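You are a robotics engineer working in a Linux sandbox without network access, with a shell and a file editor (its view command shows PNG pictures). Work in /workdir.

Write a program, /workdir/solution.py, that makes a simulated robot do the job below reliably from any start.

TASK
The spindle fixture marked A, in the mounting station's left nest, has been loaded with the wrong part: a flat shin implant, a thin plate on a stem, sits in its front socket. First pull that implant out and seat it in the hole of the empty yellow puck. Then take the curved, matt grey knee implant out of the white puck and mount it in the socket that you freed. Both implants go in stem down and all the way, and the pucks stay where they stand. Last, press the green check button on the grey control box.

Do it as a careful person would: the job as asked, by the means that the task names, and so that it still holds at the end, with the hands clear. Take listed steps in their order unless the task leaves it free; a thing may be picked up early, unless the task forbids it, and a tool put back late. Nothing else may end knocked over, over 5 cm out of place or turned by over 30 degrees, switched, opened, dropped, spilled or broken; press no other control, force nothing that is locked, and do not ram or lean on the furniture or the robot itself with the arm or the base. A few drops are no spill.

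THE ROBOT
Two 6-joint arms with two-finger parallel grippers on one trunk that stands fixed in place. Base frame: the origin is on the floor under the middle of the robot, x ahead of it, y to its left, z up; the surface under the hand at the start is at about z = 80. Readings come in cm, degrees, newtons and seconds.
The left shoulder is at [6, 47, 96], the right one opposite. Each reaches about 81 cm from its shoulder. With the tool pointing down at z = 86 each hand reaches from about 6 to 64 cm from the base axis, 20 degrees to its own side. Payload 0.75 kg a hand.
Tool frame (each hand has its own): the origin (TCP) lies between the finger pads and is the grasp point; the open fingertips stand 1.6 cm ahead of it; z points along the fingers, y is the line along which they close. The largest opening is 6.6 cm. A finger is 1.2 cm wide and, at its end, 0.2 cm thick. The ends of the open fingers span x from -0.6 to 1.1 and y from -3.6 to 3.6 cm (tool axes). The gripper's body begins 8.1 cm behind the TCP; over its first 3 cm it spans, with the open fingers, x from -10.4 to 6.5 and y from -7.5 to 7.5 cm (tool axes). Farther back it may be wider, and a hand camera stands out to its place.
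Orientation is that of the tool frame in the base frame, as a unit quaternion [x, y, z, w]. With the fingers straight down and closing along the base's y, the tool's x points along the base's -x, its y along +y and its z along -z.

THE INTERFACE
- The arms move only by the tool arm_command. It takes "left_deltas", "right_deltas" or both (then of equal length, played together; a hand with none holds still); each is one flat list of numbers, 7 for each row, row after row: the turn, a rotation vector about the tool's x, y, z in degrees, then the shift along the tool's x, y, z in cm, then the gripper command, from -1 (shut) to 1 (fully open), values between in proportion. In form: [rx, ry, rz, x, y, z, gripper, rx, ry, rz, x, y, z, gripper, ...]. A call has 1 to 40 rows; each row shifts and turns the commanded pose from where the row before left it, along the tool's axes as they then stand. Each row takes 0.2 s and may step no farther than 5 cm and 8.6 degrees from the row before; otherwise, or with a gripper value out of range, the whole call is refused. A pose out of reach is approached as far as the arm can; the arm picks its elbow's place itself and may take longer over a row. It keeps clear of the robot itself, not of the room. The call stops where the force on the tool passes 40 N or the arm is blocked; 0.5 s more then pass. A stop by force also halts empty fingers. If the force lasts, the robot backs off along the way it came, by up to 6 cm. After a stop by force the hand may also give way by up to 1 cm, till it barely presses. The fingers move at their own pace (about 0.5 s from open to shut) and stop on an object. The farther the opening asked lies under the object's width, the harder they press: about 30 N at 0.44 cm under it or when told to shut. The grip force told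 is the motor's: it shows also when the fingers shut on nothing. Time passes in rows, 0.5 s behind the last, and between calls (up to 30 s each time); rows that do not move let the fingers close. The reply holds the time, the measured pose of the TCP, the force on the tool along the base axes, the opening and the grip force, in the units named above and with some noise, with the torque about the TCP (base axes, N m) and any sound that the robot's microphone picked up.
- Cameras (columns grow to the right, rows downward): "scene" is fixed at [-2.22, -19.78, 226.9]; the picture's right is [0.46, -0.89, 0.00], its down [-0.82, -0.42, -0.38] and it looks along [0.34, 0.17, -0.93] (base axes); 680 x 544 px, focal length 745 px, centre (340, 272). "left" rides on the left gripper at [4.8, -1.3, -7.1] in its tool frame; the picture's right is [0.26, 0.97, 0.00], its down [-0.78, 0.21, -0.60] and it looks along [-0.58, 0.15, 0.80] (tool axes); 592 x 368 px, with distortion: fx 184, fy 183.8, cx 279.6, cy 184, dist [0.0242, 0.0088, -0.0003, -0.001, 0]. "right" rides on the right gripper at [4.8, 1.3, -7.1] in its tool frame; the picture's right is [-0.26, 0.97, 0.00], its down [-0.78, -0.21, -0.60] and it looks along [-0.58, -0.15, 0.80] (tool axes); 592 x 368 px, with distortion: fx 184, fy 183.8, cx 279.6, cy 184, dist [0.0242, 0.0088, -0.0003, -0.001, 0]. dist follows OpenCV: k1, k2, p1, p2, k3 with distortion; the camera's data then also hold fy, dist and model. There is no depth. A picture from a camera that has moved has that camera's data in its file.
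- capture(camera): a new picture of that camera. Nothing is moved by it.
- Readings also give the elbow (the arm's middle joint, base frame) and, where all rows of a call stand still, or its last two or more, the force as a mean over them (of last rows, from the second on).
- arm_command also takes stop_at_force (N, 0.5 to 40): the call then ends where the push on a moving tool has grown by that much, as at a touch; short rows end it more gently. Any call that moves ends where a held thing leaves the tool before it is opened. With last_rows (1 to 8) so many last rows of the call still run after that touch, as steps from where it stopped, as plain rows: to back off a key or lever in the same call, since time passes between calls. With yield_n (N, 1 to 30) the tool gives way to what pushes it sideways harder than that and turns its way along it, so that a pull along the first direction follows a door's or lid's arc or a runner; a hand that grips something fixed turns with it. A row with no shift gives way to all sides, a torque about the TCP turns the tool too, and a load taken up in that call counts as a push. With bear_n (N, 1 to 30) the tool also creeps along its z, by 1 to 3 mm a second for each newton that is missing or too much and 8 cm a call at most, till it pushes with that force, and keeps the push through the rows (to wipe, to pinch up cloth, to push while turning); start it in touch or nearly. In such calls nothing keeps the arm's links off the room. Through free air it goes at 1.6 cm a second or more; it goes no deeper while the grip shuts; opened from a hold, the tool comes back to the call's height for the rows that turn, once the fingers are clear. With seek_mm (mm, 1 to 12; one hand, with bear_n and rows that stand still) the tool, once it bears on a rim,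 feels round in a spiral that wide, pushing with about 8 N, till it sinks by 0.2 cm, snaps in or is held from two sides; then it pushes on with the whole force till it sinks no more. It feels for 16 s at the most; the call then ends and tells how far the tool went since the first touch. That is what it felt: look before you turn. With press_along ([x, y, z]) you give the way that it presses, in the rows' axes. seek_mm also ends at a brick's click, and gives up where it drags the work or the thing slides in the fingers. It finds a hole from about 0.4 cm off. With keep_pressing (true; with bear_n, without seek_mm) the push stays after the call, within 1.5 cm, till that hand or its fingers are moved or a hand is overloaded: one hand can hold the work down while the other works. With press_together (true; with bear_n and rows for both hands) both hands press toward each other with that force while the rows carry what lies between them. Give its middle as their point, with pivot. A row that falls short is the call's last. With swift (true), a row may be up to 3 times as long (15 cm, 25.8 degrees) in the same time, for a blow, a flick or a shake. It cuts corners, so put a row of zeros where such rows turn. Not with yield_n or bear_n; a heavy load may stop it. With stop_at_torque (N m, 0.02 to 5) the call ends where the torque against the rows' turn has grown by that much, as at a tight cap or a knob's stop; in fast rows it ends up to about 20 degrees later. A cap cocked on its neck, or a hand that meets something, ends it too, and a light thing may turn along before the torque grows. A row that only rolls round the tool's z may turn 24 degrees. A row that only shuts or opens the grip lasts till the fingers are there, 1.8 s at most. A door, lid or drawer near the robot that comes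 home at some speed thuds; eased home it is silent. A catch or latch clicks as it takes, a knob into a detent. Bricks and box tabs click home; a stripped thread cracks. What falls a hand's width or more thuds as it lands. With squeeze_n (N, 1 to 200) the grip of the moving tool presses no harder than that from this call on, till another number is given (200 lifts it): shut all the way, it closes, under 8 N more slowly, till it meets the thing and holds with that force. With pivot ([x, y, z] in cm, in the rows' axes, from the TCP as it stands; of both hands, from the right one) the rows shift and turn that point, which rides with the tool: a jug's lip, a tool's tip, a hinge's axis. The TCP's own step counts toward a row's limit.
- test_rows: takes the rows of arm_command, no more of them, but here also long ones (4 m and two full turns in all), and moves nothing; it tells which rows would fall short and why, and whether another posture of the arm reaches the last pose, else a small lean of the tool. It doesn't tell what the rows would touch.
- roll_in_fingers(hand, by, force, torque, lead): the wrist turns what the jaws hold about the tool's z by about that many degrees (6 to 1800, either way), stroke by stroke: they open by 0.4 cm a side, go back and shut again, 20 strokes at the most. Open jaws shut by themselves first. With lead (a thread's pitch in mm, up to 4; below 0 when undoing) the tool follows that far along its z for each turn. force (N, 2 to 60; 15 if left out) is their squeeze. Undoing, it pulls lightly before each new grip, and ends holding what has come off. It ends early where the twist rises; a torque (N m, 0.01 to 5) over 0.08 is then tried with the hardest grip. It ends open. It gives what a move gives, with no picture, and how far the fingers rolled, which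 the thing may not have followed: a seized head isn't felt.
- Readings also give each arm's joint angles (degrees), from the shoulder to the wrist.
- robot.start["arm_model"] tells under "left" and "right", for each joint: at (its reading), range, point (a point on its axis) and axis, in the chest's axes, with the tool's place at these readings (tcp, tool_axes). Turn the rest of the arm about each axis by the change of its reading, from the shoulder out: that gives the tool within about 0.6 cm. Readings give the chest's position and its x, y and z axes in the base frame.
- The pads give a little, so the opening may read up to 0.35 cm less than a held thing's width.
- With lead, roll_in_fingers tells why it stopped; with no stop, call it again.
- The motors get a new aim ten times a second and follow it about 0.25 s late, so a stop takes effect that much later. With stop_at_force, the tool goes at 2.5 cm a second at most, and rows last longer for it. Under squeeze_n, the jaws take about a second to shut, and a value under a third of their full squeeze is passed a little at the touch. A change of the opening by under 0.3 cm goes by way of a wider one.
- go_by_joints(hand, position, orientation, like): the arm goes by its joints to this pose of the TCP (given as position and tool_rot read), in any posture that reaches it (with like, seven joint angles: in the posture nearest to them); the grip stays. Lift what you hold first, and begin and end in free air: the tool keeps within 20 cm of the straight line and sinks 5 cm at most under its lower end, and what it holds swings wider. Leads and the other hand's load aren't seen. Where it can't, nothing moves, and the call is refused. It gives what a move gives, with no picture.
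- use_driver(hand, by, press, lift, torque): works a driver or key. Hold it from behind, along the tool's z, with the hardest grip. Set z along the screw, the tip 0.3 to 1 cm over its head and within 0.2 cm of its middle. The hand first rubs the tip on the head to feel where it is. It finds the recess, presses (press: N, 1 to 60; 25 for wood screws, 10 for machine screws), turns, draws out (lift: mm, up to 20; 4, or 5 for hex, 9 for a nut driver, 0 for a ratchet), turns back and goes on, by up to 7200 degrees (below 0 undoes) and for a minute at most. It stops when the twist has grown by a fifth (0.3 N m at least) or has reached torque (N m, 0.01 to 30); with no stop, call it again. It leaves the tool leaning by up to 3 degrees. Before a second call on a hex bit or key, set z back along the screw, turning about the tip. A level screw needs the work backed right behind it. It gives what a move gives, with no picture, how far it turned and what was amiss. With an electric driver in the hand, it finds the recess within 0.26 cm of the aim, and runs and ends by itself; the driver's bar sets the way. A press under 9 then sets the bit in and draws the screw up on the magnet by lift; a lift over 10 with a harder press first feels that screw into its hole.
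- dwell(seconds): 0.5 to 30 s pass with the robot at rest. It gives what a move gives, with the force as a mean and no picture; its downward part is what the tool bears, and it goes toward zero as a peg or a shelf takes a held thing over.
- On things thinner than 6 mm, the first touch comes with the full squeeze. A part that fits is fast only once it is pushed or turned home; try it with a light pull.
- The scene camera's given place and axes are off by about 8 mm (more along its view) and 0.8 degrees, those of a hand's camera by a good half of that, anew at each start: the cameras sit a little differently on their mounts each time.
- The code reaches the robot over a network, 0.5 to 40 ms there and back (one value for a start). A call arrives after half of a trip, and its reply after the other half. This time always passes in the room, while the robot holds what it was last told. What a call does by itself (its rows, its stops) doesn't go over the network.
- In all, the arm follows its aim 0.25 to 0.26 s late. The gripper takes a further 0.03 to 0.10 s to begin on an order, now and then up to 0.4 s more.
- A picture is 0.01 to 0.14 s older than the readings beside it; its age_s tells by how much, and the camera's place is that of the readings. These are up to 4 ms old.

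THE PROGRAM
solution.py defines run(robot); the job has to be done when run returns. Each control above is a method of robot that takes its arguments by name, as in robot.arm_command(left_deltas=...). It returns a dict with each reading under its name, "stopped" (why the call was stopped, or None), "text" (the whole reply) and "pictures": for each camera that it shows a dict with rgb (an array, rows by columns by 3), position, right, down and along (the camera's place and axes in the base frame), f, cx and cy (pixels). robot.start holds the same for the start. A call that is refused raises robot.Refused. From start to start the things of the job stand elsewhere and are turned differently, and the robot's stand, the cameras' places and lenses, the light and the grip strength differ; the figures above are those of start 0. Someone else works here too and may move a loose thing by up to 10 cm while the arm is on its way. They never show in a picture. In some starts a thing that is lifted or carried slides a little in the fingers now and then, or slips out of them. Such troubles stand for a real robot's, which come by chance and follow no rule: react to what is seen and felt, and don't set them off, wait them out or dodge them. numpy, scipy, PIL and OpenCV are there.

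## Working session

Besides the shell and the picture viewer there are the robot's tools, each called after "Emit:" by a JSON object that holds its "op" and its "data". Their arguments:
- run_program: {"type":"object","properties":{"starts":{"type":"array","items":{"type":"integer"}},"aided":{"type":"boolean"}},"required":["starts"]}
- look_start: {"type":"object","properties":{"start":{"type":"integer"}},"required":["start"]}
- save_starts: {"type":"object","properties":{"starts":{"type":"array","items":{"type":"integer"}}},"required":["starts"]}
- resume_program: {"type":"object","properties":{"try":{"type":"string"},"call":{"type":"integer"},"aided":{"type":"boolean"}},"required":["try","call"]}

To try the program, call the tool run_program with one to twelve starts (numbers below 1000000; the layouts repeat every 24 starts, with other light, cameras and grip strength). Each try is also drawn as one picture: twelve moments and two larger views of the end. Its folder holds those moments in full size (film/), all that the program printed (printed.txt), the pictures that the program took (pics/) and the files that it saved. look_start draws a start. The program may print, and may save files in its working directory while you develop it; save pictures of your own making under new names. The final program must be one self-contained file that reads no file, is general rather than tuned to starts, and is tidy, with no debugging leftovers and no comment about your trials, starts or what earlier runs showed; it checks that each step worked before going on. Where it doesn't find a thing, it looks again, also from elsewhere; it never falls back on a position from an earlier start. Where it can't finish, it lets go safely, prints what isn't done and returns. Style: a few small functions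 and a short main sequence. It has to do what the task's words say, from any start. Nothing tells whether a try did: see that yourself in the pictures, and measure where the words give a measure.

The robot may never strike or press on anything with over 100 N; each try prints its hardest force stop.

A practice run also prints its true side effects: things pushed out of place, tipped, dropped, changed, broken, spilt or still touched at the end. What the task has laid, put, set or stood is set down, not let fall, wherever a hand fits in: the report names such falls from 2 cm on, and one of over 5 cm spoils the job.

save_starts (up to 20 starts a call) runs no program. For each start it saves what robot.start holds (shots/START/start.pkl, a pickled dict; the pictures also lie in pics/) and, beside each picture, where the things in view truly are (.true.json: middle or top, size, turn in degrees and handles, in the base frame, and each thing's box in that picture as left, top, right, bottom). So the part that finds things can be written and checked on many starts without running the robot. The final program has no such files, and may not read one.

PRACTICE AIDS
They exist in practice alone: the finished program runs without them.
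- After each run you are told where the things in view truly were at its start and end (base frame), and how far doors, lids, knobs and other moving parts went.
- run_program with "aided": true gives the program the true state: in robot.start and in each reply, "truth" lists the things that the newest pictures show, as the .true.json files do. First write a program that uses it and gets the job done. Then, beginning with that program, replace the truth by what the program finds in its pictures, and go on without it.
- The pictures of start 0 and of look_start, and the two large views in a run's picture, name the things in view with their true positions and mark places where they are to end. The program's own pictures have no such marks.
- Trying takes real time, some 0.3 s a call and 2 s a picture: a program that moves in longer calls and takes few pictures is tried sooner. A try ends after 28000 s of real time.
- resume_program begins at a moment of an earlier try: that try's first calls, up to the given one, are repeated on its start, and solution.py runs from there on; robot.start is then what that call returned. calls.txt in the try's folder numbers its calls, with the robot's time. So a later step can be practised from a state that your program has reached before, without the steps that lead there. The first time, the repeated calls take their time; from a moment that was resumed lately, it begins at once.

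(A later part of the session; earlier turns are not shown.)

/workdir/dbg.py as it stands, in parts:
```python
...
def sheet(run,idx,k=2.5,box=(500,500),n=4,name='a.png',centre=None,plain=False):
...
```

```bash
cd /workdir; cat arm.py; cat build.py mk.sh
```

```text
# The arms

def heading(yaw, pitch, roll=0.0, position=(0, 0, 0)):
    """Tool pose that points along yaw and down by pitch; with no roll, its camera hangs underneath."""
    turn = Rotation.from_euler('ZYX', [yaw, pitch, roll], degrees=True).as_rotvec(degrees=True)
    return pose(position, turn) @ pose(turn=[0, 90, 0])


def difference(A, B):
    """Shift and turn from pose A to pose B, along the base axes."""
    return np.r_[B[:3, 3] - A[:3, 3], turn_of(B @ inv(A))]


class Unfinished(Exception):
    """A step cannot be done."""


class Lost(Unfinished):
    """Things are not as they were last seen; a new look may help."""


def capture(robot, camera):
    return View(robot.capture(camera=camera)['pictures'][camera])


def scene_view(robot):
    view = capture(robot, 'scene')
    eye = view.camera[:3, 3]
    view.camera = pose(eye, view.levelling_turn(1.0)) @ pose(-eye) @ view.camera
    return view


WRIST = np.array([0.0, 0.0, -20.0])
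OPEN = 6.6


class Hand:
    """One arm and its gripper. Poses are those of the fingers where the hand's camera sees them.

    load is the implant that it holds, and held that implant's pose in the hand."""
    load = held = width = None

    def __init__(self, robot, side):
        self.robot, self.side, self.opening = robot, side, 1.0
        self.model, self.chest = robot.start['arm_model'][side], np.array(robot.start['chest position'])
        self.joints = [i for i, axis in enumerate(self.model['axis']) if any(axis)]
        self.limits = np.array(self.model['range'])[self.joints].T
        self.bend = self.mount = self.looked_from = np.eye(4)
        self.read(robot.start)
        self.aim, self.home = self.q.copy(), self.pose
        # How far a joint's aim must lead it before friction lets it turn: backwards, forwards (degrees).
        self.lead = np.array([[-0.1, -2.1, -0.4, -0.1, -0.2, -0.1], [0.1, 0.0, 0.4, 0.1, 0.1, 0.1]])

    def read(self, reply):
        self.reply, self.gap = reply, reply[self.side + '_finger_gap']
        turn = Rotation.from_quat(reply[self.side + '_tool_rot']).as_rotvec(degrees=True)
        self.tool = pose(reply[self.side + '_position'], turn)
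        self.q = self.inverse(self.tool, np.array(reply[self.side + '_joint angles'])[self.joints])[0]

    @property
    def pose(self):
        return self.tool @ self.bend

    def forward(self, q):
        """Tool pose at these joint angles, and its Jacobian."""
        T, axes, points = pose(self.chest), [], []
        for angle, i in zip(q, self.joints):
            axis, point = np.array(self.model['axis'][i]), np.array(self.model['point'][i])
            axes.append(T[:3, :3] @ axis)
            points.append(apply(T, point))
            T = T @ pose(point, (angle - self.model['at'][i]) * unit(axis)) @ pose(-point)
        T = T @ pose(self.model['tcp'], turn_of(np.transpose(self.model['tool_axes'])))
        return T, np.vstack([np.radians(np.cross(axes, T[:3, 3] - np.array(points))).T, np.transpose(axes)])

    def inverse(self, tool, q):
        """Joint angles near q for this tool pose, and whether they reach it."""
        for _ in range(25):
            T, J = self.forward(q)
            error = difference(T, tool)
            if np.abs(error).max() < 0.003:
                break
            step = np.linalg.solve(J.T @ J + 1e-4 * np.eye(6), J.T @ error)
            q = np.clip(q + step / max(1, np.abs(step).max() / 15), *self.limits)
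        return q, np.abs(error).max() < 0.1

    def plan(self, goals, step):
        """Joint angles along straight ways from goal to goal; None if a part of them is out of reach."""
        q, path = self.q, []
        for goal in goals:
            begin = self.forward(q)[0]
            way = difference(begin, goal @ inv(self.bend))
            count = int(np.ceil(max(np.linalg.norm(way[:3]) / step, np.linalg.norm(way[3:]) / (2.2 * step), 1)))
            for share in np.arange(1, count + 1) / count:
                T = pose(turn=share * way[3:]) @ begin
                T[:3, 3] = begin[:3, 3] + share * way[:3]
                q, reached = self.inverse(T, q)
                if not reached:
                    return None
                path.append(q)
        return path

    def rows(self, aims):
        poses = [self.forward(q)[0] for q in [self.aim] + aims]
        steps = [inv(a) @ b for a, b in zip(poses, poses[1:])]
        return {self.side + '_deltas': [float(v) for T in steps for v in (*turn_of(T), *T[:3, 3], self.opening)]}

    def aims(self, path):
        """Aims that take up each joint's slack before it turns, so the hand keeps to the path; and the last turn."""
        aims, q, lead = [], self.q, np.clip(self.aim - self.q, *self.lead)
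        for following in path:
            turn = (following - q) * (np.abs(following - q) > [0.03, 0.08, 0.08, 0.1, 0.1, 0.1])
            wanted = np.where(turn == 0, lead, np.where(turn > 0, self.lead[1], self.lead[0]))
            if np.abs(wanted - lead).max() > 0.5:
                aims += [q + wanted] * (2 if abs(wanted[1] - lead[1]) > 1 else 1)
            aims.append(following + wanted)
            q, lead = following, wanted
        return aims, turn

    def can_reach(self, *goals):
        path = self.plan(goals, 3.5)
        if path is None:
            return False
        return 'fall short' not in self.robot.test_rows(**self.rows(self.aims(path)[0][-40:]))['text']

    def send(self, aims):
        """Command these joint angles one after another, with rows between where a step would be too long."""
        wanted, aims = aims, []
        for a, b in zip([self.aim] + wanted, wanted):
            way = difference(self.forward(a)[0], self.forward(b)[0])
            between = int(max(np.linalg.norm(way[:3]) / 4.5, np.linalg.norm(way[3:]) / 7.5))
            aims += list(np.linspace(a, b, 2 + between)[1:])
        for first in range(0, len(aims), 40):
            self.read(self.robot.arm_command(**self.rows(aims[first:first + 40])))
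            self.aim = aims[first:first + 40][-1]
            if self.reply['stopped']:
                self.aim = self.q.copy()
                return False
        return True

    def follow(self, path, touching=False):
        before, (aims, turn) = self.q, self.aims(path)
        done = self.send(aims + aims[-1:])
        CTRL.append(dict(side=self.side,before=before,want=path[-1],aim=self.aim,q=self.q,turn=turn,lead=self.lead.copy(),touching=touching,done=done,gap=self.gap,n=len(path)))  #D
        if done and not touching:
            self.learn(np.sign(turn), np.abs(self.q - before) > 0.15)
        return done

    def learn(self, way, turned):
        """A joint at rest lies within its slack, and one that has just turned lies at the end of it."""
        trail = self.aim - self.q
        end = np.where(way > 0, self.lead[1], self.lead[0])
        self.lead += np.where((way != 0) & (turned | (way * (trail - end) > 0)), 0.5 * (trail - end), 0)

    def move(self, *goals, step=2.0, touching=False):
        """Go straight to each goal. The joints' friction alone can stop a call, so a free move is repeated slower."""
        for pace in (step, step / 2, step / 3):
            path = self.plan(goals, pace)
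            if path is None:
                raise Lost(f'a place is out of the {self.side} hand\'s reach')
            if self.follow(path, touching) or touching:
                return
        raise Lost(f'the {self.side} arm is blocked')

    def lift(self, by, step=2.0):
        self.move(pose([0, 0, by]) @ self.pose, step=step)

    def retreat(self, by):
        """Back off along the fingers, by as much of this as is in reach."""
        goals = [self.pose @ pose([0, 0, -back]) for back in np.linspace(by, 0, 5)]
        self.move(next((goal for goal in goals if self.plan([goal], 1.2)), self.pose), step=1.2)

    def swing(self, angle):
        """Turn the whole arm about its shoulder's upright axis, to this reading."""
        angles = np.linspace(self.q[0], angle, 2 + int(abs(angle - self.q[0]) / 3))[1:]
        self.follow([np.r_[a, self.q[1:]] for a in angles])

    def set_gap(self, gap):
        self.opening, self.load = min(2 * gap / OPEN - 1, 1), None
        self.send([self.aim] * 4)

    def grip(self, implant, grasp, width):
        self.set_gap(0)
        self.load, self.held, self.width = implant, inv(grasp), width

    def holds(self):
        return self.load is not None and self.width / 2 < self.gap < self.width + 0.6

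    def look(self):
        """A picture from the hand. The station's straight edges in it tell how the hand is truly turned."""
        view = capture(self.robot, self.side)
        view.camera = self.pose @ self.mount @ inv(self.tool) @ view.camera
        view.cover(whole_fingers(self.gap), self.pose)
        doubt = min(1 + np.linalg.norm(difference(self.looked_from, self.tool)) / 10, 4)
        self.straighten(view, view.levelling_turn(doubt))
        self.looked_from = self.tool
        return view

    def straighten(self, view, turn):
        """The hand and its picture lie turned by this much more, round the wrist, than was thought."""
        before = self.pose
        self.bend = self.bend @ pose(WRIST, turn @ before[:3, :3]) @ pose(-WRIST)
        view.camera = self.pose @ inv(before) @ view.camera
        return self.pose @ inv(before)

    def find_fingers(self):
        """Where the camera sits on the hand, from where it sees the fingertips."""
        view = capture(self.robot, self.side)
        T, _ = search(view, fingertips(self.gap), [self.tool], [0.55, 0.55, 0.55, 0.1, 0.1, 0.1], 8000)
        self.mount = pose(-(inv(self.tool) @ T)[:3, 3])
import re
head='''"""Moves the shin implant from fixture A to the yellow puck, mounts the knee implant in its place and presses check.

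Things are found by fitting the edges of solid models to pictures. The arms' readings are corrected from the hand's
pictures and their friction is made up for joint by joint. Lengths are in cm and angles in degrees.
"""
'''
src=''.join(open(f).read().rstrip('\n')+'\n\n\n' for f in ('vis.py','models.py','arm.py','task.py'))
src=''.join(l for l in src.splitlines(True) if not l.rstrip().endswith('#D'))
src=re.sub(r'\n{4,}','\n\n\n',src).rstrip('\n')+'\n'
open('solution.py','w').write(head+src)
for w in ('say(','note(','state(','LOG','CTRL','hook','Spy','truth','open(','redo('):
    if w in src: print('LEFT',w)
print(len(src.splitlines()),'lines; longest',max(map(len,src.splitlines())))
cat vis.py models.py arm.py dev.py ${1:-hook.py} task.py devtail.py > solution.py
```

```bash
cd /workdir; cat vis.py; cat models.py; python build.py; diff solution.py sol_final_v3.py; cp sol_final_v3.py solution.py
```

```text
from contextlib import suppress
from functools import cached_property
from itertools import product

import cv2
import numpy as np
from scipy.ndimage import map_coordinates
from scipy.spatial import ConvexHull
from scipy.spatial.transform import Rotation

UP = np.array([0.0, 0.0, 1.0])


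# Poses and solids

def pose(position=(0, 0, 0), turn=(0, 0, 0)):
    """4 x 4 pose from a position and a rotation vector in degrees."""
    T = np.eye(4)
    T[:3, :3], T[:3, 3] = Rotation.from_rotvec(turn, degrees=True).as_matrix(), position
    return T


def inv(T):
    return np.linalg.inv(T)


def apply(T, points):
    return np.asarray(points) @ T[:3, :3].T + T[:3, 3]


def turn_of(T):
    return Rotation.from_matrix(T[:3, :3]).as_rotvec(degrees=True)


def unit(v):
    return v / (np.linalg.norm(v, axis=-1, keepdims=True) + 1e-12)


def turned_by_each(turns, points):
    return points @ Rotation.from_rotvec(turns, degrees=True).as_matrix().transpose(0, 2, 1)


def bell(x, width):
    return np.exp(-0.5 * (x / width) ** 2)


class Part:
    """A convex solid. tone: +1 if it looks brighter than what is round it, -1 if darker, 0 if either.

    Edges longer than span only bridge a hollow of the real thing."""

    def __init__(self, points, tone=0, weight=1.0, span=np.inf):
        self.points, self.tone, self.weight, self.span = np.array(points, float), tone, weight, span
        hull = ConvexHull(self.points)
        self.planes = np.unique(hull.equations.round(6), axis=0)
        face, corner = np.nonzero(hull.neighbors > np.arange(len(hull.neighbors))[:, None])
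        n1, n2 = hull.equations[face, :3], hull.equations[hull.neighbors[face, corner], :3]
        a, b = (self.points[hull.simplices[face, (corner + k) % 3]] for k in (1, 2))
        real = (np.sum(n1 * n2, 1) < 0.99999) & (np.linalg.norm(b - a, axis=1) < span)
        self.n1, self.n2, self.a, self.b = n1[real], n2[real], a[real], b[real]

    def outline(self, eye, spacing):
        """Rows of point, tangent, outward direction, tone and weight on its silhouette and sharp edges."""
        front1, front2 = (np.sum((eye - self.a) * n, 1) > 0 for n in (self.n1, self.n2))
        sharp = np.sum(self.n1 * self.n2, 1) < 0.5
        shown = np.nonzero((front1 != front2) | (sharp & front1))[0]
        ends = np.cumsum(np.linalg.norm(self.b - self.a, axis=1)[shown])
        at = np.arange(spacing / 2, ends[-1], spacing)
        i = np.searchsorted(ends, at)
        e = shown[i]
        along = unit(self.b - self.a)[e]
        tone = self.tone * (front1 != front2)[e]
        return np.c_[self.b[e] - along * (ends[i] - at)[:, None], along, unit(self.n1 + self.n2)[e],
                     tone, np.full(len(e), self.weight)]

    def hides(self, points, eye):
        start = points @ self.planes[:, :3].T + self.planes[:, 3] + 0.01
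        rate = self.planes[:, :3] @ eye + self.planes[:, 3] + 0.01 - start
        t = -start / np.where(rate == 0, 1e-9, rate)
        return np.where(rate < 0, t, 0).max(1) < np.where(rate >= 0, t, 1).min(1)


def outline(parts, eye, spacing):
    rows = []
    for part in (p for p in parts if p.weight):
        edge = part.outline(eye, spacing)
        for other in (p for p in parts if p is not part):
            edge = edge[~other.hides(edge[:, :3], eye)]
        rows.append(edge)
    return np.vstack(rows)


def disc(radius, z, x=0.0, y=0.0):
    a = np.linspace(0, 2 * np.pi, 48, endpoint=False)
    return np.c_[x + radius * np.cos(a), y + radius * np.sin(a), np.full(48, z)]


def cylinder(radius, z0, z1, x=0.0, y=0.0, **look):
    return Part(np.vstack([disc(radius, z0, x, y), disc(radius, z1, x, y)]), **look)


def label(x, half_width, z0, z1, y=0.0, **look):
    return Part(list(product((x, x + 0.004), (y - half_width, y + half_width), (z0, z1))), **look)


# Finding things in pictures

class View:
    """A picture with its camera. With further frames, edges count by how many of the frames show them."""

    def __init__(self, picture):
        self.data = picture
        self.focal, self.centre = (picture['f'], picture.get('fy', picture['f'])), (picture['cx'], picture['cy'])
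        self.dist = np.array(picture.get('dist', [0] * 5), float)
        self.frames = [picture['rgb'].astype(np.float32)]
        self.camera = np.eye(4)
        self.camera[:3] = np.transpose([picture[k] for k in ('right', 'down', 'along', 'position')])
        self.free = np.zeros(picture['rgb'].shape[:2], np.uint8)
        self.free[4:-4, 4:-4] = 1

    def project(self, points):
        c = (np.asarray(points) - self.camera[:3, 3]) @ self.camera[:3, :3]
        x, y = (np.clip(c[..., k] / np.maximum(c[..., 2], 0.1), -4, 4) for k in (0, 1))
        k1, k2, p1, p2, _ = self.dist
        r2 = x * x + y * y
        gain = 1 + k1 * r2 + k2 * r2 * r2
        x, y = x * gain + 2 * p1 * x * y + p2 * (r2 + 2 * x * x), y * gain + p1 * (r2 + 2 * y * y) + 2 * p2 * x * y
        return np.stack([x, y], -1) * self.focal + self.centre

    def rays(self, uv):
        xy = cv2.undistortPoints((np.reshape(uv, (-1, 1, 2)) - self.centre) / self.focal, np.eye(3), self.dist)[:, 0]
        return np.c_[xy, np.ones(len(xy))] @ self.camera[:3, :3].T

    def levelling_turn(self, doubt):
        """The camera's turn, of about doubt degrees, that puts the station's straight edges along the base axes."""
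        grey = cv2.cvtColor(self.data['rgb'], cv2.COLOR_RGB2GRAY)
        ends = cv2.createLineSegmentDetector().detect(grey)[0].reshape(-1, 2, 2)
        length = np.linalg.norm(ends[:, 0] - ends[:, 1], axis=1)
        keep = (length > 12) & self.is_free(ends.mean(1))
        planes = unit(np.cross(self.rays(ends[keep, 0]), self.rays(ends[keep, 1])))
        rng, best, weight = np.random.default_rng(0), np.zeros(3), np.minimum(length[keep], 80)
        for spread, scale in ((doubt + 1, 1.5), (1.5, 0.8), (0.5, 0.5), (0.15, 0.5)):
            turns = best + rng.normal(size=(1500, 3)) * spread
            miss = np.degrees(np.abs(turned_by_each(turns, planes)).min(2))
            score = bell(miss, scale) @ weight - 60 * np.sum((turns / doubt) ** 2, 1)
            best = turns[score.argmax()]
        return best

    def cover(self, parts, T, margin=3):
        """Leave out what these parts hide."""
        for part in parts:
            hull = cv2.convexHull(self.project(apply(T, part.points)).round().astype(np.int32))
            cv2.fillConvexPoly(self.free, hull, 0)
            cv2.polylines(self.free, [hull], True, 0, 2 * margin + 1)
        return self

    @property
    def rgb(self):
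        return self.frames[-1]

    def copy(self, frames=None):
        twin = View(self.data)
        twin.camera, twin.free, twin.frames = self.camera, self.free.copy(), frames or self.frames
        return twin

    def edges(self, parts, T, pixels):
        """Samples of the parts' visible edges about that many pixels apart, their places and normals in the picture."""
        eye = apply(inv(T), self.camera[:3, 3])
        middle = np.mean([p.points.mean(0) for p in parts], 0)
        edge = outline(parts, eye, pixels * np.linalg.norm(eye - middle) / self.focal[0])
        uv = self.project(apply(T, edge[:, :3]))
        along, out = (self.project(apply(T, edge[:, :3] + 0.01 * edge[:, k:k + 3])) - uv for k in (3, 6))
        normal = unit(along[:, ::-1] * [1, -1])
        return edge, uv, normal * np.where(np.sum(normal * out, 1) < 0, -1, 1)[:, None]

    def is_free(self, uv):
        return map_coordinates(self.free, [uv[..., 1], uv[..., 0]], order=0) > 0

    @cached_property
    def edge_layers(self):
        """Its thin edges at three blurs: 16 layers by the direction in which it brightens, then 8 without sign."""
        layers = np.zeros((16, *self.free.shape), np.float32)
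        for rgb in self.frames:
            smooth = cv2.GaussianBlur(rgb, None, 0.7)
            gx, gy = cv2.Sobel(smooth, cv2.CV_32F, 1, 0) / 8, cv2.Sobel(smooth, cv2.CV_32F, 0, 1) / 8
            channel = np.argmax(gx ** 2 + gy ** 2, 2)[..., None]
            gx, gy = (np.take_along_axis(g, channel, 2)[..., 0] for g in (gx, gy))
            thin = cv2.Canny(np.int16(gx * 50), np.int16(gy * 50), 70, 130, L2gradient=True) * self.free > 0
            strength, angle = np.minimum(np.hypot(gx, gy)[thin] / 6, 1), np.arctan2(gy, gx)[thin]
            agreement = np.exp(14 * (np.cos(angle - np.arange(16)[:, None] * np.pi / 8) - 1))
            layers[:, thin] += strength * agreement / len(self.frames)
        layers = np.concatenate([layers, layers[:8] + layers[8:]])
        return {blur: np.array([cv2.GaussianBlur(m, None, blur) for m in layers]) for blur in (3.0, 1.8, 1.0)}

    def steps(self, uv, normal, tone, reach):
        """Offset along each normal to the likeliest brightness step, and that step's height per pixel."""
        s = np.arange(-reach - 1, reach + 1.01, 0.5)
        lines = [((uv + side * normal[:, ::-1] * [1, -1])[:, None] + s[:, None] * normal[:, None]).astype(np.float32)
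                 for side in (-1.5, -0.75, 0, 0.75, 1.5)]
        across = np.mean([[cv2.remap(rgb, at, None, cv2.INTER_LINEAR) for rgb in self.frames] for at in lines], 0)
        slope = (across[:, :, :-3] - across[:, :, 3:]) / 1.5
        height = np.mean(np.sqrt(np.sqrt(np.mean(slope ** 2, 3)) * (slope.sum(3) * tone[:, None] >= 0)), 0) ** 2
        s, low, mid, high = (s[2:-2][:-1] + 0.25), height[:, :-2], height[:, 1:-1], height[:, 2:]
        merit = np.minimum(mid, 12) * (1 + mid / 200) * (mid >= low) * (mid >= high) * bell(s, 0.6 * reach)
        pick = np.arange(len(uv)), merit.argmax(1)
        shift = 0.25 * (high - low)[pick] / np.maximum((2 * mid - low - high)[pick], 1e-6)
        return s[pick[1]] + np.clip(shift, -0.25, 0.25), mid[pick] * (merit[pick] > 0)


def matches(view, parts, T, reach):
    """The parts' edge samples, each with its offset to the edge in the picture and how far to trust that."""
    edge, uv, normal = view.edges(parts, T, 2.0)
    free = view.is_free(uv)
    edge, uv, normal = edge[free], uv[free], normal[free]
    if len(edge) == 0:
        return edge, uv, normal, np.zeros(0), np.zeros(0)
    offset, height = view.steps(uv, normal, edge[:, 9], reach)
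    return edge, uv, normal, offset, np.clip((height - 1) / 4, 0, 1)


def refine(view, parts, T, spread, reaches=(6, 4, 3, 2, 2)):
    """Fit the pose to the picture's edges; spread is how far off T may be (cm and degrees, own axes).

    Returns the pose and the share of the expected edges that the picture shows."""
    x, share = np.zeros(6), 0.0
    for reach in reaches:
        now = T @ pose(x[:3], x[3:])
        edge, uv, normal, offset, trust = matches(view, parts, now, reach)
        if len(edge) < 25:
            return T, 0.0
        J = np.transpose([np.sum((view.project(apply(now @ pose(d[:3], d[3:]), edge[:, :3])) - uv) * normal, 1) / 0.01
                          for d in np.eye(6) * 0.01])
        dx, prior = np.zeros(6), np.diag(4 / np.square(spread))
        for scale in (reach, reach / 2, reach / 4, reach / 4):
            w = trust * edge[:, 10] / (1 + ((offset - J @ dx) / scale) ** 2) ** 2
            dx = np.linalg.solve(J.T @ (w[:, None] * J) + prior, J.T @ (w * offset) - prior @ x)
        x += dx
        share = np.average(trust * bell(offset - J @ dx, 0.7), weights=edge[:, 10])
    return T @ pose(x[:3], x[3:]), share


def likely_poses(view, parts, T, spread, count):
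    """Of count poses up to twice spread away from T, the few whose edges suit the picture best, with their scores."""
    rng = np.random.default_rng(0)
    edge, _, normal = view.edges(parts, T, 2.0)
    pick = rng.choice(len(edge), 200, p=edge[:, 10] / edge[:, 10].sum())
    edge, normal = edge[pick], normal[pick]
    bins = np.round(np.arctan2(normal[:, 1], normal[:, 0]) / (np.pi / 8)).astype(int) % 16
    layer = np.where(edge[:, 9] == 0, 16 + bins % 8, np.where(edge[:, 9] < 0, bins, (bins + 8) % 16))
    tries = rng.uniform(-2, 2, (count, 6)) * spread
    for blur, layers in view.edge_layers.items():
        uv = view.project(apply(T, turned_by_each(tries[:, 3:], edge[:, :3]) + tries[:, None, :3])).round().astype(int)
        u, v = np.clip(uv[..., 0], 0, layers.shape[2] - 1), np.clip(uv[..., 1], 0, layers.shape[1] - 1)
        score = np.sum(layers[layer, v, u] * view.free[v, u], 1) / np.maximum(view.free[v, u].sum(1), 140)
        best = np.argsort(-score)[:40]
        found, places = tries[best], uv[best]
        tries = np.repeat(found, 25, 0) + rng.normal(size=(1000, 6)) * spread * 0.05 * blur
        tries[::25] = found
    distinct = [0]
    for i in range(40):
        if len(distinct) < 4 and np.abs(places[i] - places[distinct]).max((1, 2)).min() > 3:
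            distinct.append(i)
    return [(score[best[i]], T @ pose(found[i, :3], found[i, 3:])) for i in distinct]


def search(view, parts, guesses, spread, count=1500):
    """The best fit of the parts round any of the guessed poses."""
    poses = [scored for T in guesses for scored in likely_poses(view, parts, T, np.array(spread), count)]
    poses.sort(key=lambda scored: -scored[0])
    return max((refine(view, parts, T, spread) for _, T in poses[:6]), key=lambda fit: fit[1])


def coloured_spot(view, tint, places, radius):
    """In a grid of places, the middle of the disc that stands out most by this tint."""
    uv = view.project(places).astype(np.float32)
    rgb = cv2.remap(view.rgb, uv, None, cv2.INTER_LINEAR)
    share = np.min(rgb @ np.transpose(tint), 2) / (rgb.mean(2) + 60) * view.is_free(uv)
    cells = radius / np.linalg.norm(places[0, 0] - places[0, 1])
    merit = cv2.GaussianBlur(share, None, 0.6 * cells) - cv2.GaussianBlur(share, None, 2 * cells)
    return pose(places[np.unravel_index(merit.argmax(), merit.shape)])


# The shapes of the things

def finger(gap, side, sections, **look):
    """One finger from its cross-sections: (z, x from, x to, y from, y to), y counted from the jaw's face."""
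    corners = [[x, side * (gap / 2 + y), z] for z, x0, x1, y0, y1 in sections for x in (x0, x1) for y in (y0, y1)]
    return Part(corners, **look)


def fingertips(gap):
    tip, cut = (1.6, -0.12, 0.87, 0, 0.145), (-1.79, 1.81, 0.38, 2.29)
    return [part for side in (1, -1) for part in (finger(gap, side, [tip, (-3, -1.74, 1.76, 0.43, 2.24)], tone=-1),
                                                  finger(gap, side, [(-2.95, *cut), (-3.05, *cut)], weight=0))]


def whole_fingers(gap):
    blade = [(1.6, -0.12, 0.87, 0, 0.145), (-5.5, -2.6, 2.25, 0.6, 3.4)]
    root = [(-3.8, -2, 2, 0.4, 2.7), (-5, -2.4, 2.9, 0.5, 3.3), (-6.8, -2.4, 2.9, 0.5, 3.6)]
    return [finger(gap, side, sections) for side in (1, -1) for sections in (blade, root)]


def arch(rows):
    """Points of the knee implant from their angle over its front (degrees), y and radius."""
    angle, y, radius = np.transpose(rows)
    return np.c_[-0.02 - radius * np.cos(np.radians(angle)), y, 4.9 + radius * np.sin(np.radians(angle))]


def knee_body():
    profile = (-0.6, 2.54), (0.6, 2.67), (1.2, 2.82), (1.8, 2.86), (2.35, 2.86), (2.7, 2.81), (2.92, 2.66), (2.98, 2.46)
    half = arch([(a, y, r) for a in range(0, 181, 10) for y, r in profile if y > 1 or a < 130]
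                + [(-15, 0.8 * y, r - 0.2) for y, r in profile]
                + [(a, 1.9 + y, 2.51) for a, w in ((188, 0.88), (193, 0.68), (196, 0.35)) for y in (-w, w)])
    front = arch([(-31.3, 1.36, 2.7), (-29.1, 1.82, 2.7), (-25, 2.18, 2.69), (-20, 2.49, 2.65), (-10, 2.82, 2.58),
                  (0, 2.97, 2.54), (8, 2.8, 2.46), (-20, 1.8, 2.8), (-10, 2.3, 2.8), (-15, 2, 2.2)])
    return [Part(half, span=1.9), Part(half * [1, -1, 1], span=1.9), Part(np.vstack([front, front * [1, -1, 1]]))]


def plate():
    rim = disc(1, 0)[:, :2]
    rim = np.sign(rim) * np.abs(rim) ** 0.88 * [2.33, 3.44]
    return Part(np.vstack([np.c_[rim, np.full(48, z)] for z in (4.7, 5.23)]))


def stem(length):
    """A stem, and the line where its dark chamfer begins."""
    return [Part(np.vstack([disc(0.48, 0), disc(0.6, 0.2), disc(0.6, length)]), weight=2),
            Part(np.vstack([disc(0.6, 0.2), disc(0.3, 0.5)]), tone=1, weight=2)]


def moved(parts, T, **look):
    return [Part(apply(T, p.points), **{'tone': p.tone, 'weight': p.weight, 'span': p.span, **look}) for p in parts]


# Origins: a holder's in its hole's mouth, an implant's at its stem's tip, the panel's on the check button.
# z is up and x leads away from the robot.
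DEPTH = 2.6
SEATED = pose([0, 0, -DEPTH])
PUCK = [cylinder(4.6, -4.37, -2.7), Part(np.vstack([disc(4.58, -2.7), disc(4.45, -2.56)])),
        Part(np.vstack([disc(1.585, -2.56), disc(1.585, -0.07), disc(1.52, 0)]), weight=2)]
FIXTURE = [part for x, y in ((0, 0), (8.25, 4.76), (8.25, -4.76))
           for part in (cylinder(1.23, -2.53, -0.02, x, y, weight=2), cylinder(1.235, -7, -2.53, x, y))] + [
    cylinder(1.38, -3.39, 11.95, 5.52), cylinder(7.5, -12, -5.6, 5.52, weight=0), cylinder(4.8, 24, 27, 5.52, weight=0),
    Part(np.vstack([disc(1.6, 11.95, 5.52), disc(4, 12.67, 5.52), disc(4, 22.93, 5.52)]), tone=-1),
    label(-1.32, 0.45, -4.52, -3.31, tone=1, weight=4), label(1.19, 0.82, 19.14, 21.18, tone=1, weight=3)]
PANEL = [cylinder(1.31, -1.07, 0, weight=2), cylinder(1.31, -1.07, 0, 0, 5.5, weight=2),
         cylinder(2.05, 1.53, 2.72, 1, 17.8), cylinder(1.05, -1.07, 1.53, 1, 17.8, tone=-1),
         cylinder(2.94, -1.08, -1.07, 1, 17.8)]
MOUTH = [cylinder(1.0, -4, 0)]
KNEE = knee_body() + stem(5.5)
SHIN = [plate(), *stem(3.6),
        Part(np.vstack([disc(0.6, 3.3), disc(0.95, 4.7), [[0.6, 1.7, 4.7], [0.6, -1.7, 4.7]]]), weight=0)]
1004 lines; longest 120
596,598c596
<     """Pinched across its width, from the front, so deep that the fingertips reach into its arch.
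< 
<     The other hand can hold it by the stem, from behind."""
---
>     """Pinched across its width, from the front. The other hand can hold it by the stem, from behind."""
600,601c598,599
<     width, height, depth = 5.38, 7.55, 2.8
<     grasp = pose([0, 0, 4.9]) @ heading(0, 17) @ pose([0.1, 0, -0.6])
---
>     width, height, depth = 5.65, 7.55, 2.8
>     grasp = pose([0, 0, 4.9]) @ heading(0, 20) @ pose([0.2, 0, -2.0])
603,604c601,602
<     review = pose([-8.3, 0, 0.4]) @ SEATED @ grasp
<     pinch, play = pose([-1.9, 0, 6.4]), [0.3, 0.1, 0.3, 1.2, 3.2, 2]
---
>     review = pose([-7, 0, 0]) @ SEATED @ grasp
>     pinch, play = pose([-2.15, 0, 5.95]), [0.3, 0.1, 0.3, 1.2, 3.2, 2]
682c680
<     for back, within in ((7, 1.0), (4.5, 0.25), (2.2, 0.25), (0, 0.25)):
---
>     for back, within in ((6, 1.0), (3.2, 0.25), (1.5, 0.25), (0, 0.25)):
717c715
<     return 12 - swing_in(hand) / 2
---
>     return 14 - swing_in(hand) / 2
779,780c777
<         view = self.holder.track(self.hand)
<         return view
---
>         return self.holder.track(self.hand)
932c929
<             except Lost as trouble:
---
>             except Lost:
```

```bash
cd /workdir; cat dev.py dbg.py rep.py hook.py devtail.py; cat runs/064_start32/dev.txt | cut -c1-220 | head -90
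```

```text
import pickle, sys
np.set_printoptions(suppress=True, linewidth=220, precision=2)
LOG=[]; CTRL=[]; OUT=open('dev.txt','w')
def say(*a): print(*a,file=OUT,flush=True)
class Spy:
    def __init__(s,robot): s.r=robot; s.start=robot.start; s.Refused=robot.Refused; s.n=0; s.last=robot.start
    def __getattr__(s,name):
        f=getattr(s.r,name)
        def g(**kw):
            r=f(**kw); s.n+=1
            if name=='capture': LOG.append(dict(n=s.n,cam=kw['camera'],pic=r['pictures'][kw['camera']],last={k:v for k,v in s.last.items() if k not in('pictures','text','truth')},truth=r.get('truth')))
            elif name=='test_rows':
                if 'short' in r['text']: say('   test_rows',r['text'][:300])
            else:
                s.last=r
                extra=[l for l in r['text'].split('\n') if not l.startswith(('t:','left_','right_','chest','right joints','left joints','truth','stops so far'))]
                if extra or r['stopped']: say('   !!',s.n,name,extra)
            return r
        return g
def dump(): pickle.dump(LOG,open('log.pkl','wb')); pickle.dump(CTRL,open('ctrl.pkl','wb'))
def state(h,tag='',goal=None):
    r=h.reply
    say(tag,'#',h.robot.n,'t',r['t'],h.pose[:3,3].round(1),'' if goal is None else difference(goal,h.pose),'F',np.round(r[h.side+'_force']).astype(int),'gap',h.gap,'q',h.q.round().astype(int))

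_look=Hand.look
def _spylook(self):
    v=_look(self); LOG[-1].update(camera=v.camera.copy(),hand=self.pose.copy(),gap=self.gap,fits=[]); return v
Hand.look=_spylook
def note(view,parts,T,share,name=''):
    say('  fit',len(LOG)-1,name,T[:3,3],turn_of(T).round(1),round(share,2))
    LOG[-1].setdefault('fits',[]).append(([(p.points,p.tone,p.weight,p.span) for p in parts],T.copy(),share,np.packbits(view.free)))
def redo(view,hand,change):
    l=LOG[-1]; l.update(camera=view.camera.copy(),hand=hand.pose.copy()); l['fits']=[(f[0],change@f[1],f[2],f[3]) for f in l['fits']]
from util import *
from vis import *
np.set_printoptions(suppress=True, linewidth=220, precision=2)
def tool_of(l,side='right'):
    T=np.eye(4); T[:3,:3]=Rotation.from_quat(l[side+'_tool_rot']).as_matrix(); T[:3,3]=l[side+'_position']; return T
def overlay(view,items,k=3,box=None,flip=True,gamma=0.8):
    im=cv2.resize((255*(view.rgb/255)**gamma).astype(np.uint8),None,fx=k,fy=k,interpolation=cv2.INTER_CUBIC)
    allp=[]
    for parts,T in items:
        edge,uv,normal,off,tr=matches(view,parts,T,2)
        for p,o,t in zip(uv,off,tr):
            q=((p+0.5)*k-0.5); allp.append(q)
            cv2.circle(im,(int(round(q[0])),int(round(q[1]))),1,(0,255,0) if t*np.exp(-.5*(o/.7)**2)>.5 else (255,0,0),-1)
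    if box is not None:
        allp=np.array(allp); c=(allp.min(0)+allp.max(0))/2 if len(allp) else np.array(im.shape[1::-1])/2
        im=cv2.getRectSubPix(im,box,(float(round(c[0])),float(round(c[1]))))
    return im[::-1,::-1] if flip else im
exec(open('/workdir/models.py').read())
def levelled(l,side='right',pivot=0.0,off=(0,0,0)):
    v=View(l['pic']); tool=tool_of(l['last'],side); v.cover(whole_fingers(l['last'][side+'_finger_gap']),tool@pose(off),6)
    turn=v.levelling_turn(5); c=apply(tool,[0,0,-pivot])
    B=pose(c,turn)@pose(-c); v.camera=B@v.camera; v.tool=B@tool; v.turn=turn
    return v
def relog(l):
    v=View(l['pic']); v.camera=l['camera']; v.cover(whole_fingers(l['gap']),l['hand']); return v
def upright_im(l,im):
    d=l['camera'][:3,:3].T@[0,0,-1.]; k=int(round(np.degrees(np.arctan2(d[0],d[1]))/90))
    return np.ascontiguousarray(np.rot90(im,-k))
def sheet(run,idx,k=2.5,box=(500,500),n=4,name='a.png',centre=None,plain=False):
    L=pickle.load(open(f'/workdir/runs/{run}/log.pkl','rb')); ims=[]
    for i in idx:
        l=L[i]; v=View(l['pic']); v.camera=l.get('camera',v.camera); fits=[] if plain else l.get('fits',[])
        im=overlay(v,[],k,None,flip=False)
        for parts,T,sh,free in fits:
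            v.free=np.unpackbits(free).reshape(v.free.shape)
            edge,uv,normal,off,tr=matches(v,[Part(*p) for p in parts],T,2)
            for p,o,t in zip(uv,off,tr):
                q=((p+0.5)*k-0.5); cv2.circle(im,(int(round(q[0])),int(round(q[1]))),1,(0,255,0) if t*np.exp(-.5*(o/.7)**2)>.5 else (255,0,0),-1)
        if box:
            c=v.project(apply(l['hand'],centre or [0,0,3]))*k
            im=cv2.getRectSubPix(im,box,(float(round(c[0])),float(round(c[1]))))
        if 'camera' in l: im=upright_im(l,im)
        cv2.putText(im,f'{i} '+' '.join(f'{f[2]:.2f}' for f in fits),(5,20),0,0.6,(255,255,0),2); ims.append(im)
    H,W=(max(i.shape[k] for i in ims) for k in (0,1))
    save(grid([np.pad(i,((0,H-i.shape[0]),(0,W-i.shape[1]),(0,0))) for i in ims],n),name)
import sys,re,glob
from dbg import *
def errs(d):
    L=pickle.load(open(d+'/log.pkl','rb')); out={}; FX=[t for l in L if l['truth'] for t in l['truth'] if t['name']=='fixture A socket 1'][:1]
    for i,l in enumerate(L):
        if 'tip' not in l or not l['truth']: continue
        th={t['name']:t for t in FX+l['truth']}; shin=l['name'][0]=='s'
        t=th.get('flat shin implant' if shin else 'matt knee implant'); h=th.get('yellow puck socket' if shin else 'fixture A socket 1')
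        if not t or not h: continue
        R=pose(turn=[0,0,l['yaw']])[:3,:3]; m=[-0.15,0,2.6] if shin else [0,0,3.9]
        est=apply(l['tip'],m)-l['hole'][:3,3]; tr=np.array(t['centre'])-np.array(h['top'])-[0,0,2.6]
        out.setdefault(l['name'][:4],[]).append(np.r_[i,l['place'],(est-tr)@R,t['tilt'],np.degrees(np.arccos(min(1,l['tip'][2,2]))),tr@R-m,(l['tip'][:3,3]-l['hole'][:3,3])@R])
    return {k:np.array(v) for k,v in out.items()}
if __name__=='__main__':
  for d in sorted(glob.glob(f'runs/{sys.argv[1]}_start*'),key=lambda p:int(p.split('start')[1])):
    try: txt=open(d+'/dev.txt').read()
    except Exception as e: print(d,e); continue
    pecks=[len(re.findall(r'^put \[[^\]]*-0\.9 *\].*gap '+g,txt,re.M)) for g in ('0','[56]')]
    print(d[5:],'pecks',pecks,'t',open(d+'/calls.txt').read().split('\n')[-2].split()[1],[l[:100] for l in txt.split('\n') if re.search('!!|UNF|LOST|REGRIP|INDUCED|SLID',l) and 'click' not in l])
    if len(sys.argv)>2:
        for l in txt.split('\n'):
            if re.match('SEEN|MEAS',l): print('     ',re.sub(' +',' ',l).replace(' implant',''))
    for k,v in errs(d).items():
        v=v[np.abs(v[:,3]-0.6)<0.01]
        if len(v): print('     ',k,len(v),'bias',v[:,4:7].mean(0),'sd',v[:,4:7].std(0),'tilt',v[:,7].max())
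def hook(job, steps):
    return steps

_run=run
def run(robot):
    try: _run(robot)
    finally: dump()
spot fixture [ 69.95 -19.15 105.27] 0.78
spot yellow puck [ 47.48 -32.52  84.2 ] 0.91
spot white puck [ 44.35 -11.12  84.58] 0.83
spot control box [62.12 34.99 86.83] 0.91
  fit 5 fixture [ 70.46 -18.65 105.74] [-0.1  0.   0.2] 0.78
  fit 6 fixture [ 70.4  -18.71 105.75] [ 0.   0.1 -0.1] 0.75
approach 7 # 11 t 19.1 [ 61.9 -17.  108.1] [ 0.29 -0.07 -0.08 -0.1  -0.06  0.33] F [-15 -12   0] gap 2.61 q [  40   27   86 -118   47   37]
  fit 7 fixture [ 70.42 -18.54 105.72] [-0.2  0.1  0.3] 0.75
approach 4.5 # 13 t 20.8 [ 64.  -16.9 108.1] [-0.09  0.01 -0.02 -0.23 -0.13  0.5 ] F [-18 -12  -1] gap 2.61 q [  38   31   80 -117   45   36]
  fit 8 fixture [ 70.46 -18.61 105.82] [-0.  -0.3  0.1] 0.75
approach 2.2 # 15 t 22.5 [ 66.5 -16.7 108.1] [ 0.09  0.21  0.02 -0.19  0.01  0.24] F [-17 -12  -1] gap 2.61 q [  37   35   73 -115   42   32]
  fit 9 fixture [ 70.42 -18.59 105.79] [-0.  -0.   0.3] 0.73
approach 0 # 17 t 24.4 [ 68.7 -17.  108.1] [ 0.07 -0.07 -0.07 -0.03 -0.37  0.02] F [-20 -12  -1] gap 2.61 q [  35   38   67 -114   40   29]
lift # 20 t 28.6 [ 68.7 -17.  108.6] [ 0.03  0.06 -1.07 -0.25  0.73  0.09] F [  0   0 -10] gap 0.55 q [  35   38   66 -111   39   26]
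lift # 22 t 30.7 [ 68.8 -16.8 111. ] [ 0.12  0.19 -0.61 -0.41  0.7   0.36] F [ 1  0 -9] gap 0.55 q [  35   37   63 -106   38   20]
lift # 24 t 32.4 [ 68.7 -16.9 113.2] [-0.04  0.13  0.1  -0.2  -0.52  0.53] F [ 0 -1 -9] gap 0.55 q [  35   36   62 -104   38   17]
yaw -15 1
  fit 14 yellow puck [ 48.47 -32.05  86.34] [-0.1 -3.2 -1. ] 0.8
  fit 15 yellow puck [ 49.58 -31.32  83.55] [-2.6 -2.1 -2.6] 0.43
LOST the yellow puck is not to be seen
spot yellow puck [ 47.32 -32.65  84.03] 0.92
yaw -15 1
  fit 20 yellow puck [ 48.07 -32.15  85.31] [-0.1 -1.1  1.7] 0.86
  fit 21 yellow puck [ 47.93 -32.07  84.88] [-0.5 -0.4 -1.8] 0.88
  fit 22 yellow puck [ 47.86 -32.09  84.81] [-0.1  0.1 -1.2] 0.86
MEASURE shin implant [0.06 0.09 0.05] [ 0.   1.3 -0.5] tip [-0.07  0.09  0.03] 0.77 0.55
  fit 22 shin implant [ 47.93 -31.94  87.38] [ -0.4   0.7 -15.9] 0.77
  fit 23 yellow puck [ 48.27 -32.01  85.34] [-0.4 -1.4  0.1] 0.83
put [-0.35  0.    1.5 ] tip [-0.59  0.16  1.48] [ 0.7 12.1  1.1] # 48 t 64.5 [ 47.1 -30.   91.5]  F [  8   8 -12] gap 0.55 q [  44   22  130 -117   68   68]
  fit 24 yellow puck [ 48.04 -32.03  84.91] [-0.2 -0.2 -0.4] 0.84
put [-0.35  0.    0.6 ] tip [-0.49 -0.09  0.58] [-0.5 12.1 -0.1] # 50 t 66.8 [ 47.2 -30.2  90.6]  F [-7 -8  6] gap 0.55 q [  44   24  129 -116   69   68]
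  fit 25 yellow puck [ 48.19 -32.18  84.77] [-0.1  0.  -0.8] 0.8
put [ 0.35  0.   -0.6 ] tip [ 0.03  0.1  -0.67] [-0.2 12.  -0.3] # 52 t 70.1 [ 47.9 -30.3  89.3]  F [-10  -7   6] gap 0.55 q [  43   27  128 -118   70   70]
  fit 26 yellow puck [ 47.86 -32.49  84.51] [0.1 0.6 0.2] 0.78
put [-0.  -0.  -0.9] tip [ 0.22  0.07 -0.9 ] [-1.1 -0.1 -0.7] # 54 t 73.9 [ 46.8 -30.4  88.7]  F [-6 -6  8] gap 0.55 q [  45   35  128 -122   86   78]
  fit 27 yellow puck [ 47.93 -32.43  84.72] [-0.3 -0.3  0.4] 0.72
put [-0.  -0.  -1.8] tip [-0.04 -0.07 -1.74] [-0.1  0.2  0.1] # 56 t 75.7 [ 46.5 -30.4  87.7]  F [4 3 6] gap 0.55 q [  46   37  129 -123   87   81]
SEEN shin implant [-0.04 -0.06  0.87  0.17  0.71  4.82] 0.68
  fit 27 shin implant [ 47.88 -32.47  82.83] [  0.1   0.7 -10.2] 0.68
  fit 28 yellow puck [ 48.06 -32.47  84.72] [ 0.  -0.5  0.5] 0.81
SEEN shin implant [-0.02  0.09 -0.02  0.97  0.87  4.36] 0.63
  fit 28 shin implant [ 47.92 -32.38  81.92] [  0.8   1.  -10.6] 0.63
  fit 29 white puck [ 44.64 -10.45  84.59] [-0.  -1.   0.8] 0.85
  fit 30 white puck [ 44.66 -10.87  84.41] [-0.1 -0.2 -0.1] 0.83
approach 7 # 67 t 96.4 [ 36.7 -11.9  87.6] [-0.65 -1.07 -1.1  -1.75  2.73 -3.19] F [2 3 6] gap 6.63 q [ 72  31 113 -93  69 143]
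  fit 31 white puck [ 44.68 -10.88  84.34] [-0.  -0.2 -0.2] 0.82
approach 7 # 69 t 98.5 [ 37.3 -11.   88.5] [-0.06 -0.19 -0.2  -0.55  0.2  -0.16] F [ 3 11 -9] gap 6.63 q [ 71  31 113 -98  69 145]
  fit 32 white puck [ 44.66 -10.84  84.35] [-0.  -0.1 -0.4] 0.81
approach 4.5 # 71 t 100.6 [ 39.7 -10.7  88. ] [-0.08  0.08  0.01  0.09 -0.04  0.02] F [ -6 -12   6] gap 6.63 q [  68   33  110 -100   67  146]
  fit 33 white puck [ 44.68 -10.76  84.36] [-0.1 -0.2  0.4] 0.77
approach 2.2 # 73 t 102.4 [ 41.9 -10.7  87.4] [-0.03  0.05  0.04  0.24 -0.02 -0.75] F [ -7 -12   6] gap 6.63 q [  65   35  108 -103   65  146]
  fit 34 white puck [ 44.71 -10.77  84.36] [-0.  -0.   0.1] 0.72
approach 0 # 75 t 104.2 [ 44.2 -10.9  86.8] [ 0.06 -0.12  0.11  0.1  -0.09  0.04] F [-6 -9  5] gap 6.63 q [  62   36  106 -106   63  146]
lift # 78 t 108.3 [ 44.1 -10.9  87.5] [-0.07 -0.06 -0.88 -0.64  0.46  0.01] F [  7  13 -15] gap 5.4 q [  62   35  106 -105   63  144]
lift # 80 t 110.2 [ 44.2 -10.8  89.7] [-0.06  0.09 -0.68 -0.4   0.52  0.33] F [  7  12 -12] gap 5.4 q [  62   32  107 -103   62  141]
lift # 82 t 111.9 [ 44.1 -10.9  91.8] [-0.11 -0.06 -0.06 -0.17  0.09  0.48] F [  7  14 -12] gap 5.4 q [  62   29  107 -103   61  138]
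MEASURE knee implant [-0.05 -0.06 -0.11] [ 0.2  0.2 -0.3] tip [-0.07 -0.05 -0.11] 0.8 5.4
  fit 41 knee implant [ 64.32 -25.09 109.62] [0.2 0.5 9.4] 0.8
  fit 42 fixture [ 70.46 -18.67 105.15] [ 0.  -0.2  0. ] 0.74
  fit 43 fixture [ 70.47 -18.59 105.29] [-0.  -0.2  0.1] 0.71
put [ 0.   -0.35  1.5 ] tip [ 0.04 -0.29  1.38] [-11.9  -0.4   0.2] # 95 t 132.3 [ 69.7 -17.9 111.6]  F [-21 -15  -7] gap 5.4 q [ 30  34  56 -55  28  46]
  fit 44 fixture [ 70.41 -18.56 105.32] [ 0.  -0.1 -0. ] 0.72
put [ 0.   -0.35  0.6 ] tip [ 0.14 -0.31  0.64] [-11.8  -0.3   0.1] # 97 t 134.6 [ 69.8 -17.9 110.9]  F [1 1 2] gap 5.4 q [ 30  35  57 -56  28  48]
  fit 45 fixture [ 70.43 -18.61 105.33] [-0.  -0.2 -0.1] 0.73
put [ 0.   0.8 -0.6] tip [ 0.16 -0.08 -0.57] [-12.8   0.3  -0.5] # 99 t 138.8 [ 69.8 -17.5 109.7]  F [-15 -13  -3] gap 5.4 q [ 31  36  57 -59  29  51]
  fit 46 fixture [ 70.45 -18.56 105.28] [-0.1 -0.1 -0.2] 0.72
put [-0.  -0.  -0.9] tip [ 0.2   0.01 -1.81] [-0.3  0.6 -0. ] # 101 t 143.2 [ 70.1 -18.5 108.5]  F [26 17 -5] gap 5.4 q [ 28  34  61 -55  22  58]
  fit 47 fixture [ 70.5  -18.54 105.32] [-0.1 -0.2 -0.1] 0.74
put [-0.  -0.  -2.8] tip [ 0.06  0.01 -2.51] [ 0.2 -0.1  0. ] # 103 t 145.3 [ 69.9 -18.5 107.8]  F [20 13 -2] gap 5.4 q [ 28  34  64 -62  20  66]
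SEEN knee implant [ 0.01  0.01  0.1  -0.13  1.45 -2.7 ] 0.79
  fit 47 knee implant [ 70.46 -18.47 102.75] [0.  1.5 9.2] 0.79
  fit 48 fixture [ 70.44 -18.69 105.3 ] [ 0.  -0.1 -0.1] 0.79
SEEN knee implant [ 0.08 -0.01  0.11  0.11 -1.   -0.85] 0.83
  fit 48 knee implant [ 70.5  -18.65 102.79] [ 0.  -1.  11.1] 0.83
  fit 49 control box [60.99 34.26 87.28] [-0.5 -0.8 -0. ] 0.85
  fit 50 control box [60.93 34.32 87.26] [-0.4 -0.2  0.1] 0.78
press 4 # 113 t 165.6 [60.2 34.7 92.9] [-0.23  0.27  0.08  0.29 -0.4   0.46] F [3 0 6] gap 0.01 q [ 16  24  87 -15  38  25]
  fit 51 control box [60.9  34.43 87.28] [-0.2 -0.6 -0. ] 0.71
press 2 # 115 t 167.2 [60.2 34.5 90.7] [ 0.03  0.01 -0.08  0.12  0.1   0.05] F [ 2 -1  6] gap 0.01 q [ 16  26  88 -15  35  25]
  fit 52 control box [60.88 34.51 87.28] [-0.2 -0.4  0.1] 0.68
press 0.8 # 117 t 168.9 [60.3 34.5 89.7] [ 0.04 -0.01  0.07  0.19  0.04  0.18] F [2 0 5] gap 0.01 q [ 16  27  88 -15  34  26]
   !! 118 arm_command ['heard: click']
```

```bash
cd /workdir; python -c "
from dbg import *
sheet('064_start32',[14,15,20,21],k=1.6,box=None,n=2)
"; grep -n -B3 LOST runs/064_start72/dev.txt | cut -c1-200
```

```text
17-yaw -30 1
18-  fit 14 yellow puck [ 42.17 -35.    84.34] [-0.   0.3 -2. ] 0.84
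19-  fit 15 yellow puck [ 45.03 -35.34  81.8 ] [ 1.9 -1.6  1. ] 0.41
20:LOST the yellow puck is not to be seen
--
54-lift # 78 t 107.8 [ 42.4 -10.2  87.4] [-0.03  0.03 -0.79 -0.8   0.65  0.07] F [  6  13 -15] gap 5.38 q [  65   35  107 -105   60  137]
55-lift # 80 t 109.7 [ 42.4 -10.3  89.7] [-0.   -0.07 -0.55 -0.42  0.61 -0.19] F [  5  12 -14] gap 5.38 q [  65   32  107 -103   59  134]
56-lift # 82 t 111.9 [ 42.4 -10.1  92. ] [ 0.02  0.08  0.33  0.33 -0.19  0.18] F [  4   6 -10] gap 0.0 q [  65   29  107 -102   59  132]
57:LOST the knee implant does not come out of the white puck
58-spot white puck [ 43.72 -11.18  84.43] 0.77
59-  fit 41 white puck [42.98 -9.91 84.26] [-0.4 -1.7  2.3] 0.55
60:LOST the white puck is not to be seen
61-spot white puck [ 43.56 -11.33  84.21] 0.77
62-  fit 45 white puck [ 42.81 -10.03  84.29] [0.2 0.4 3.6] 0.54
63:LOST the white puck is not to be seen
64-spot white puck [ 43.48 -11.13  84.88] 0.75
65-  fit 49 white puck [ 42.97 -10.2   84.08] [ 1.4 -0.  -4. ] 0.5
66:LOST the white puck is not to be seen
```

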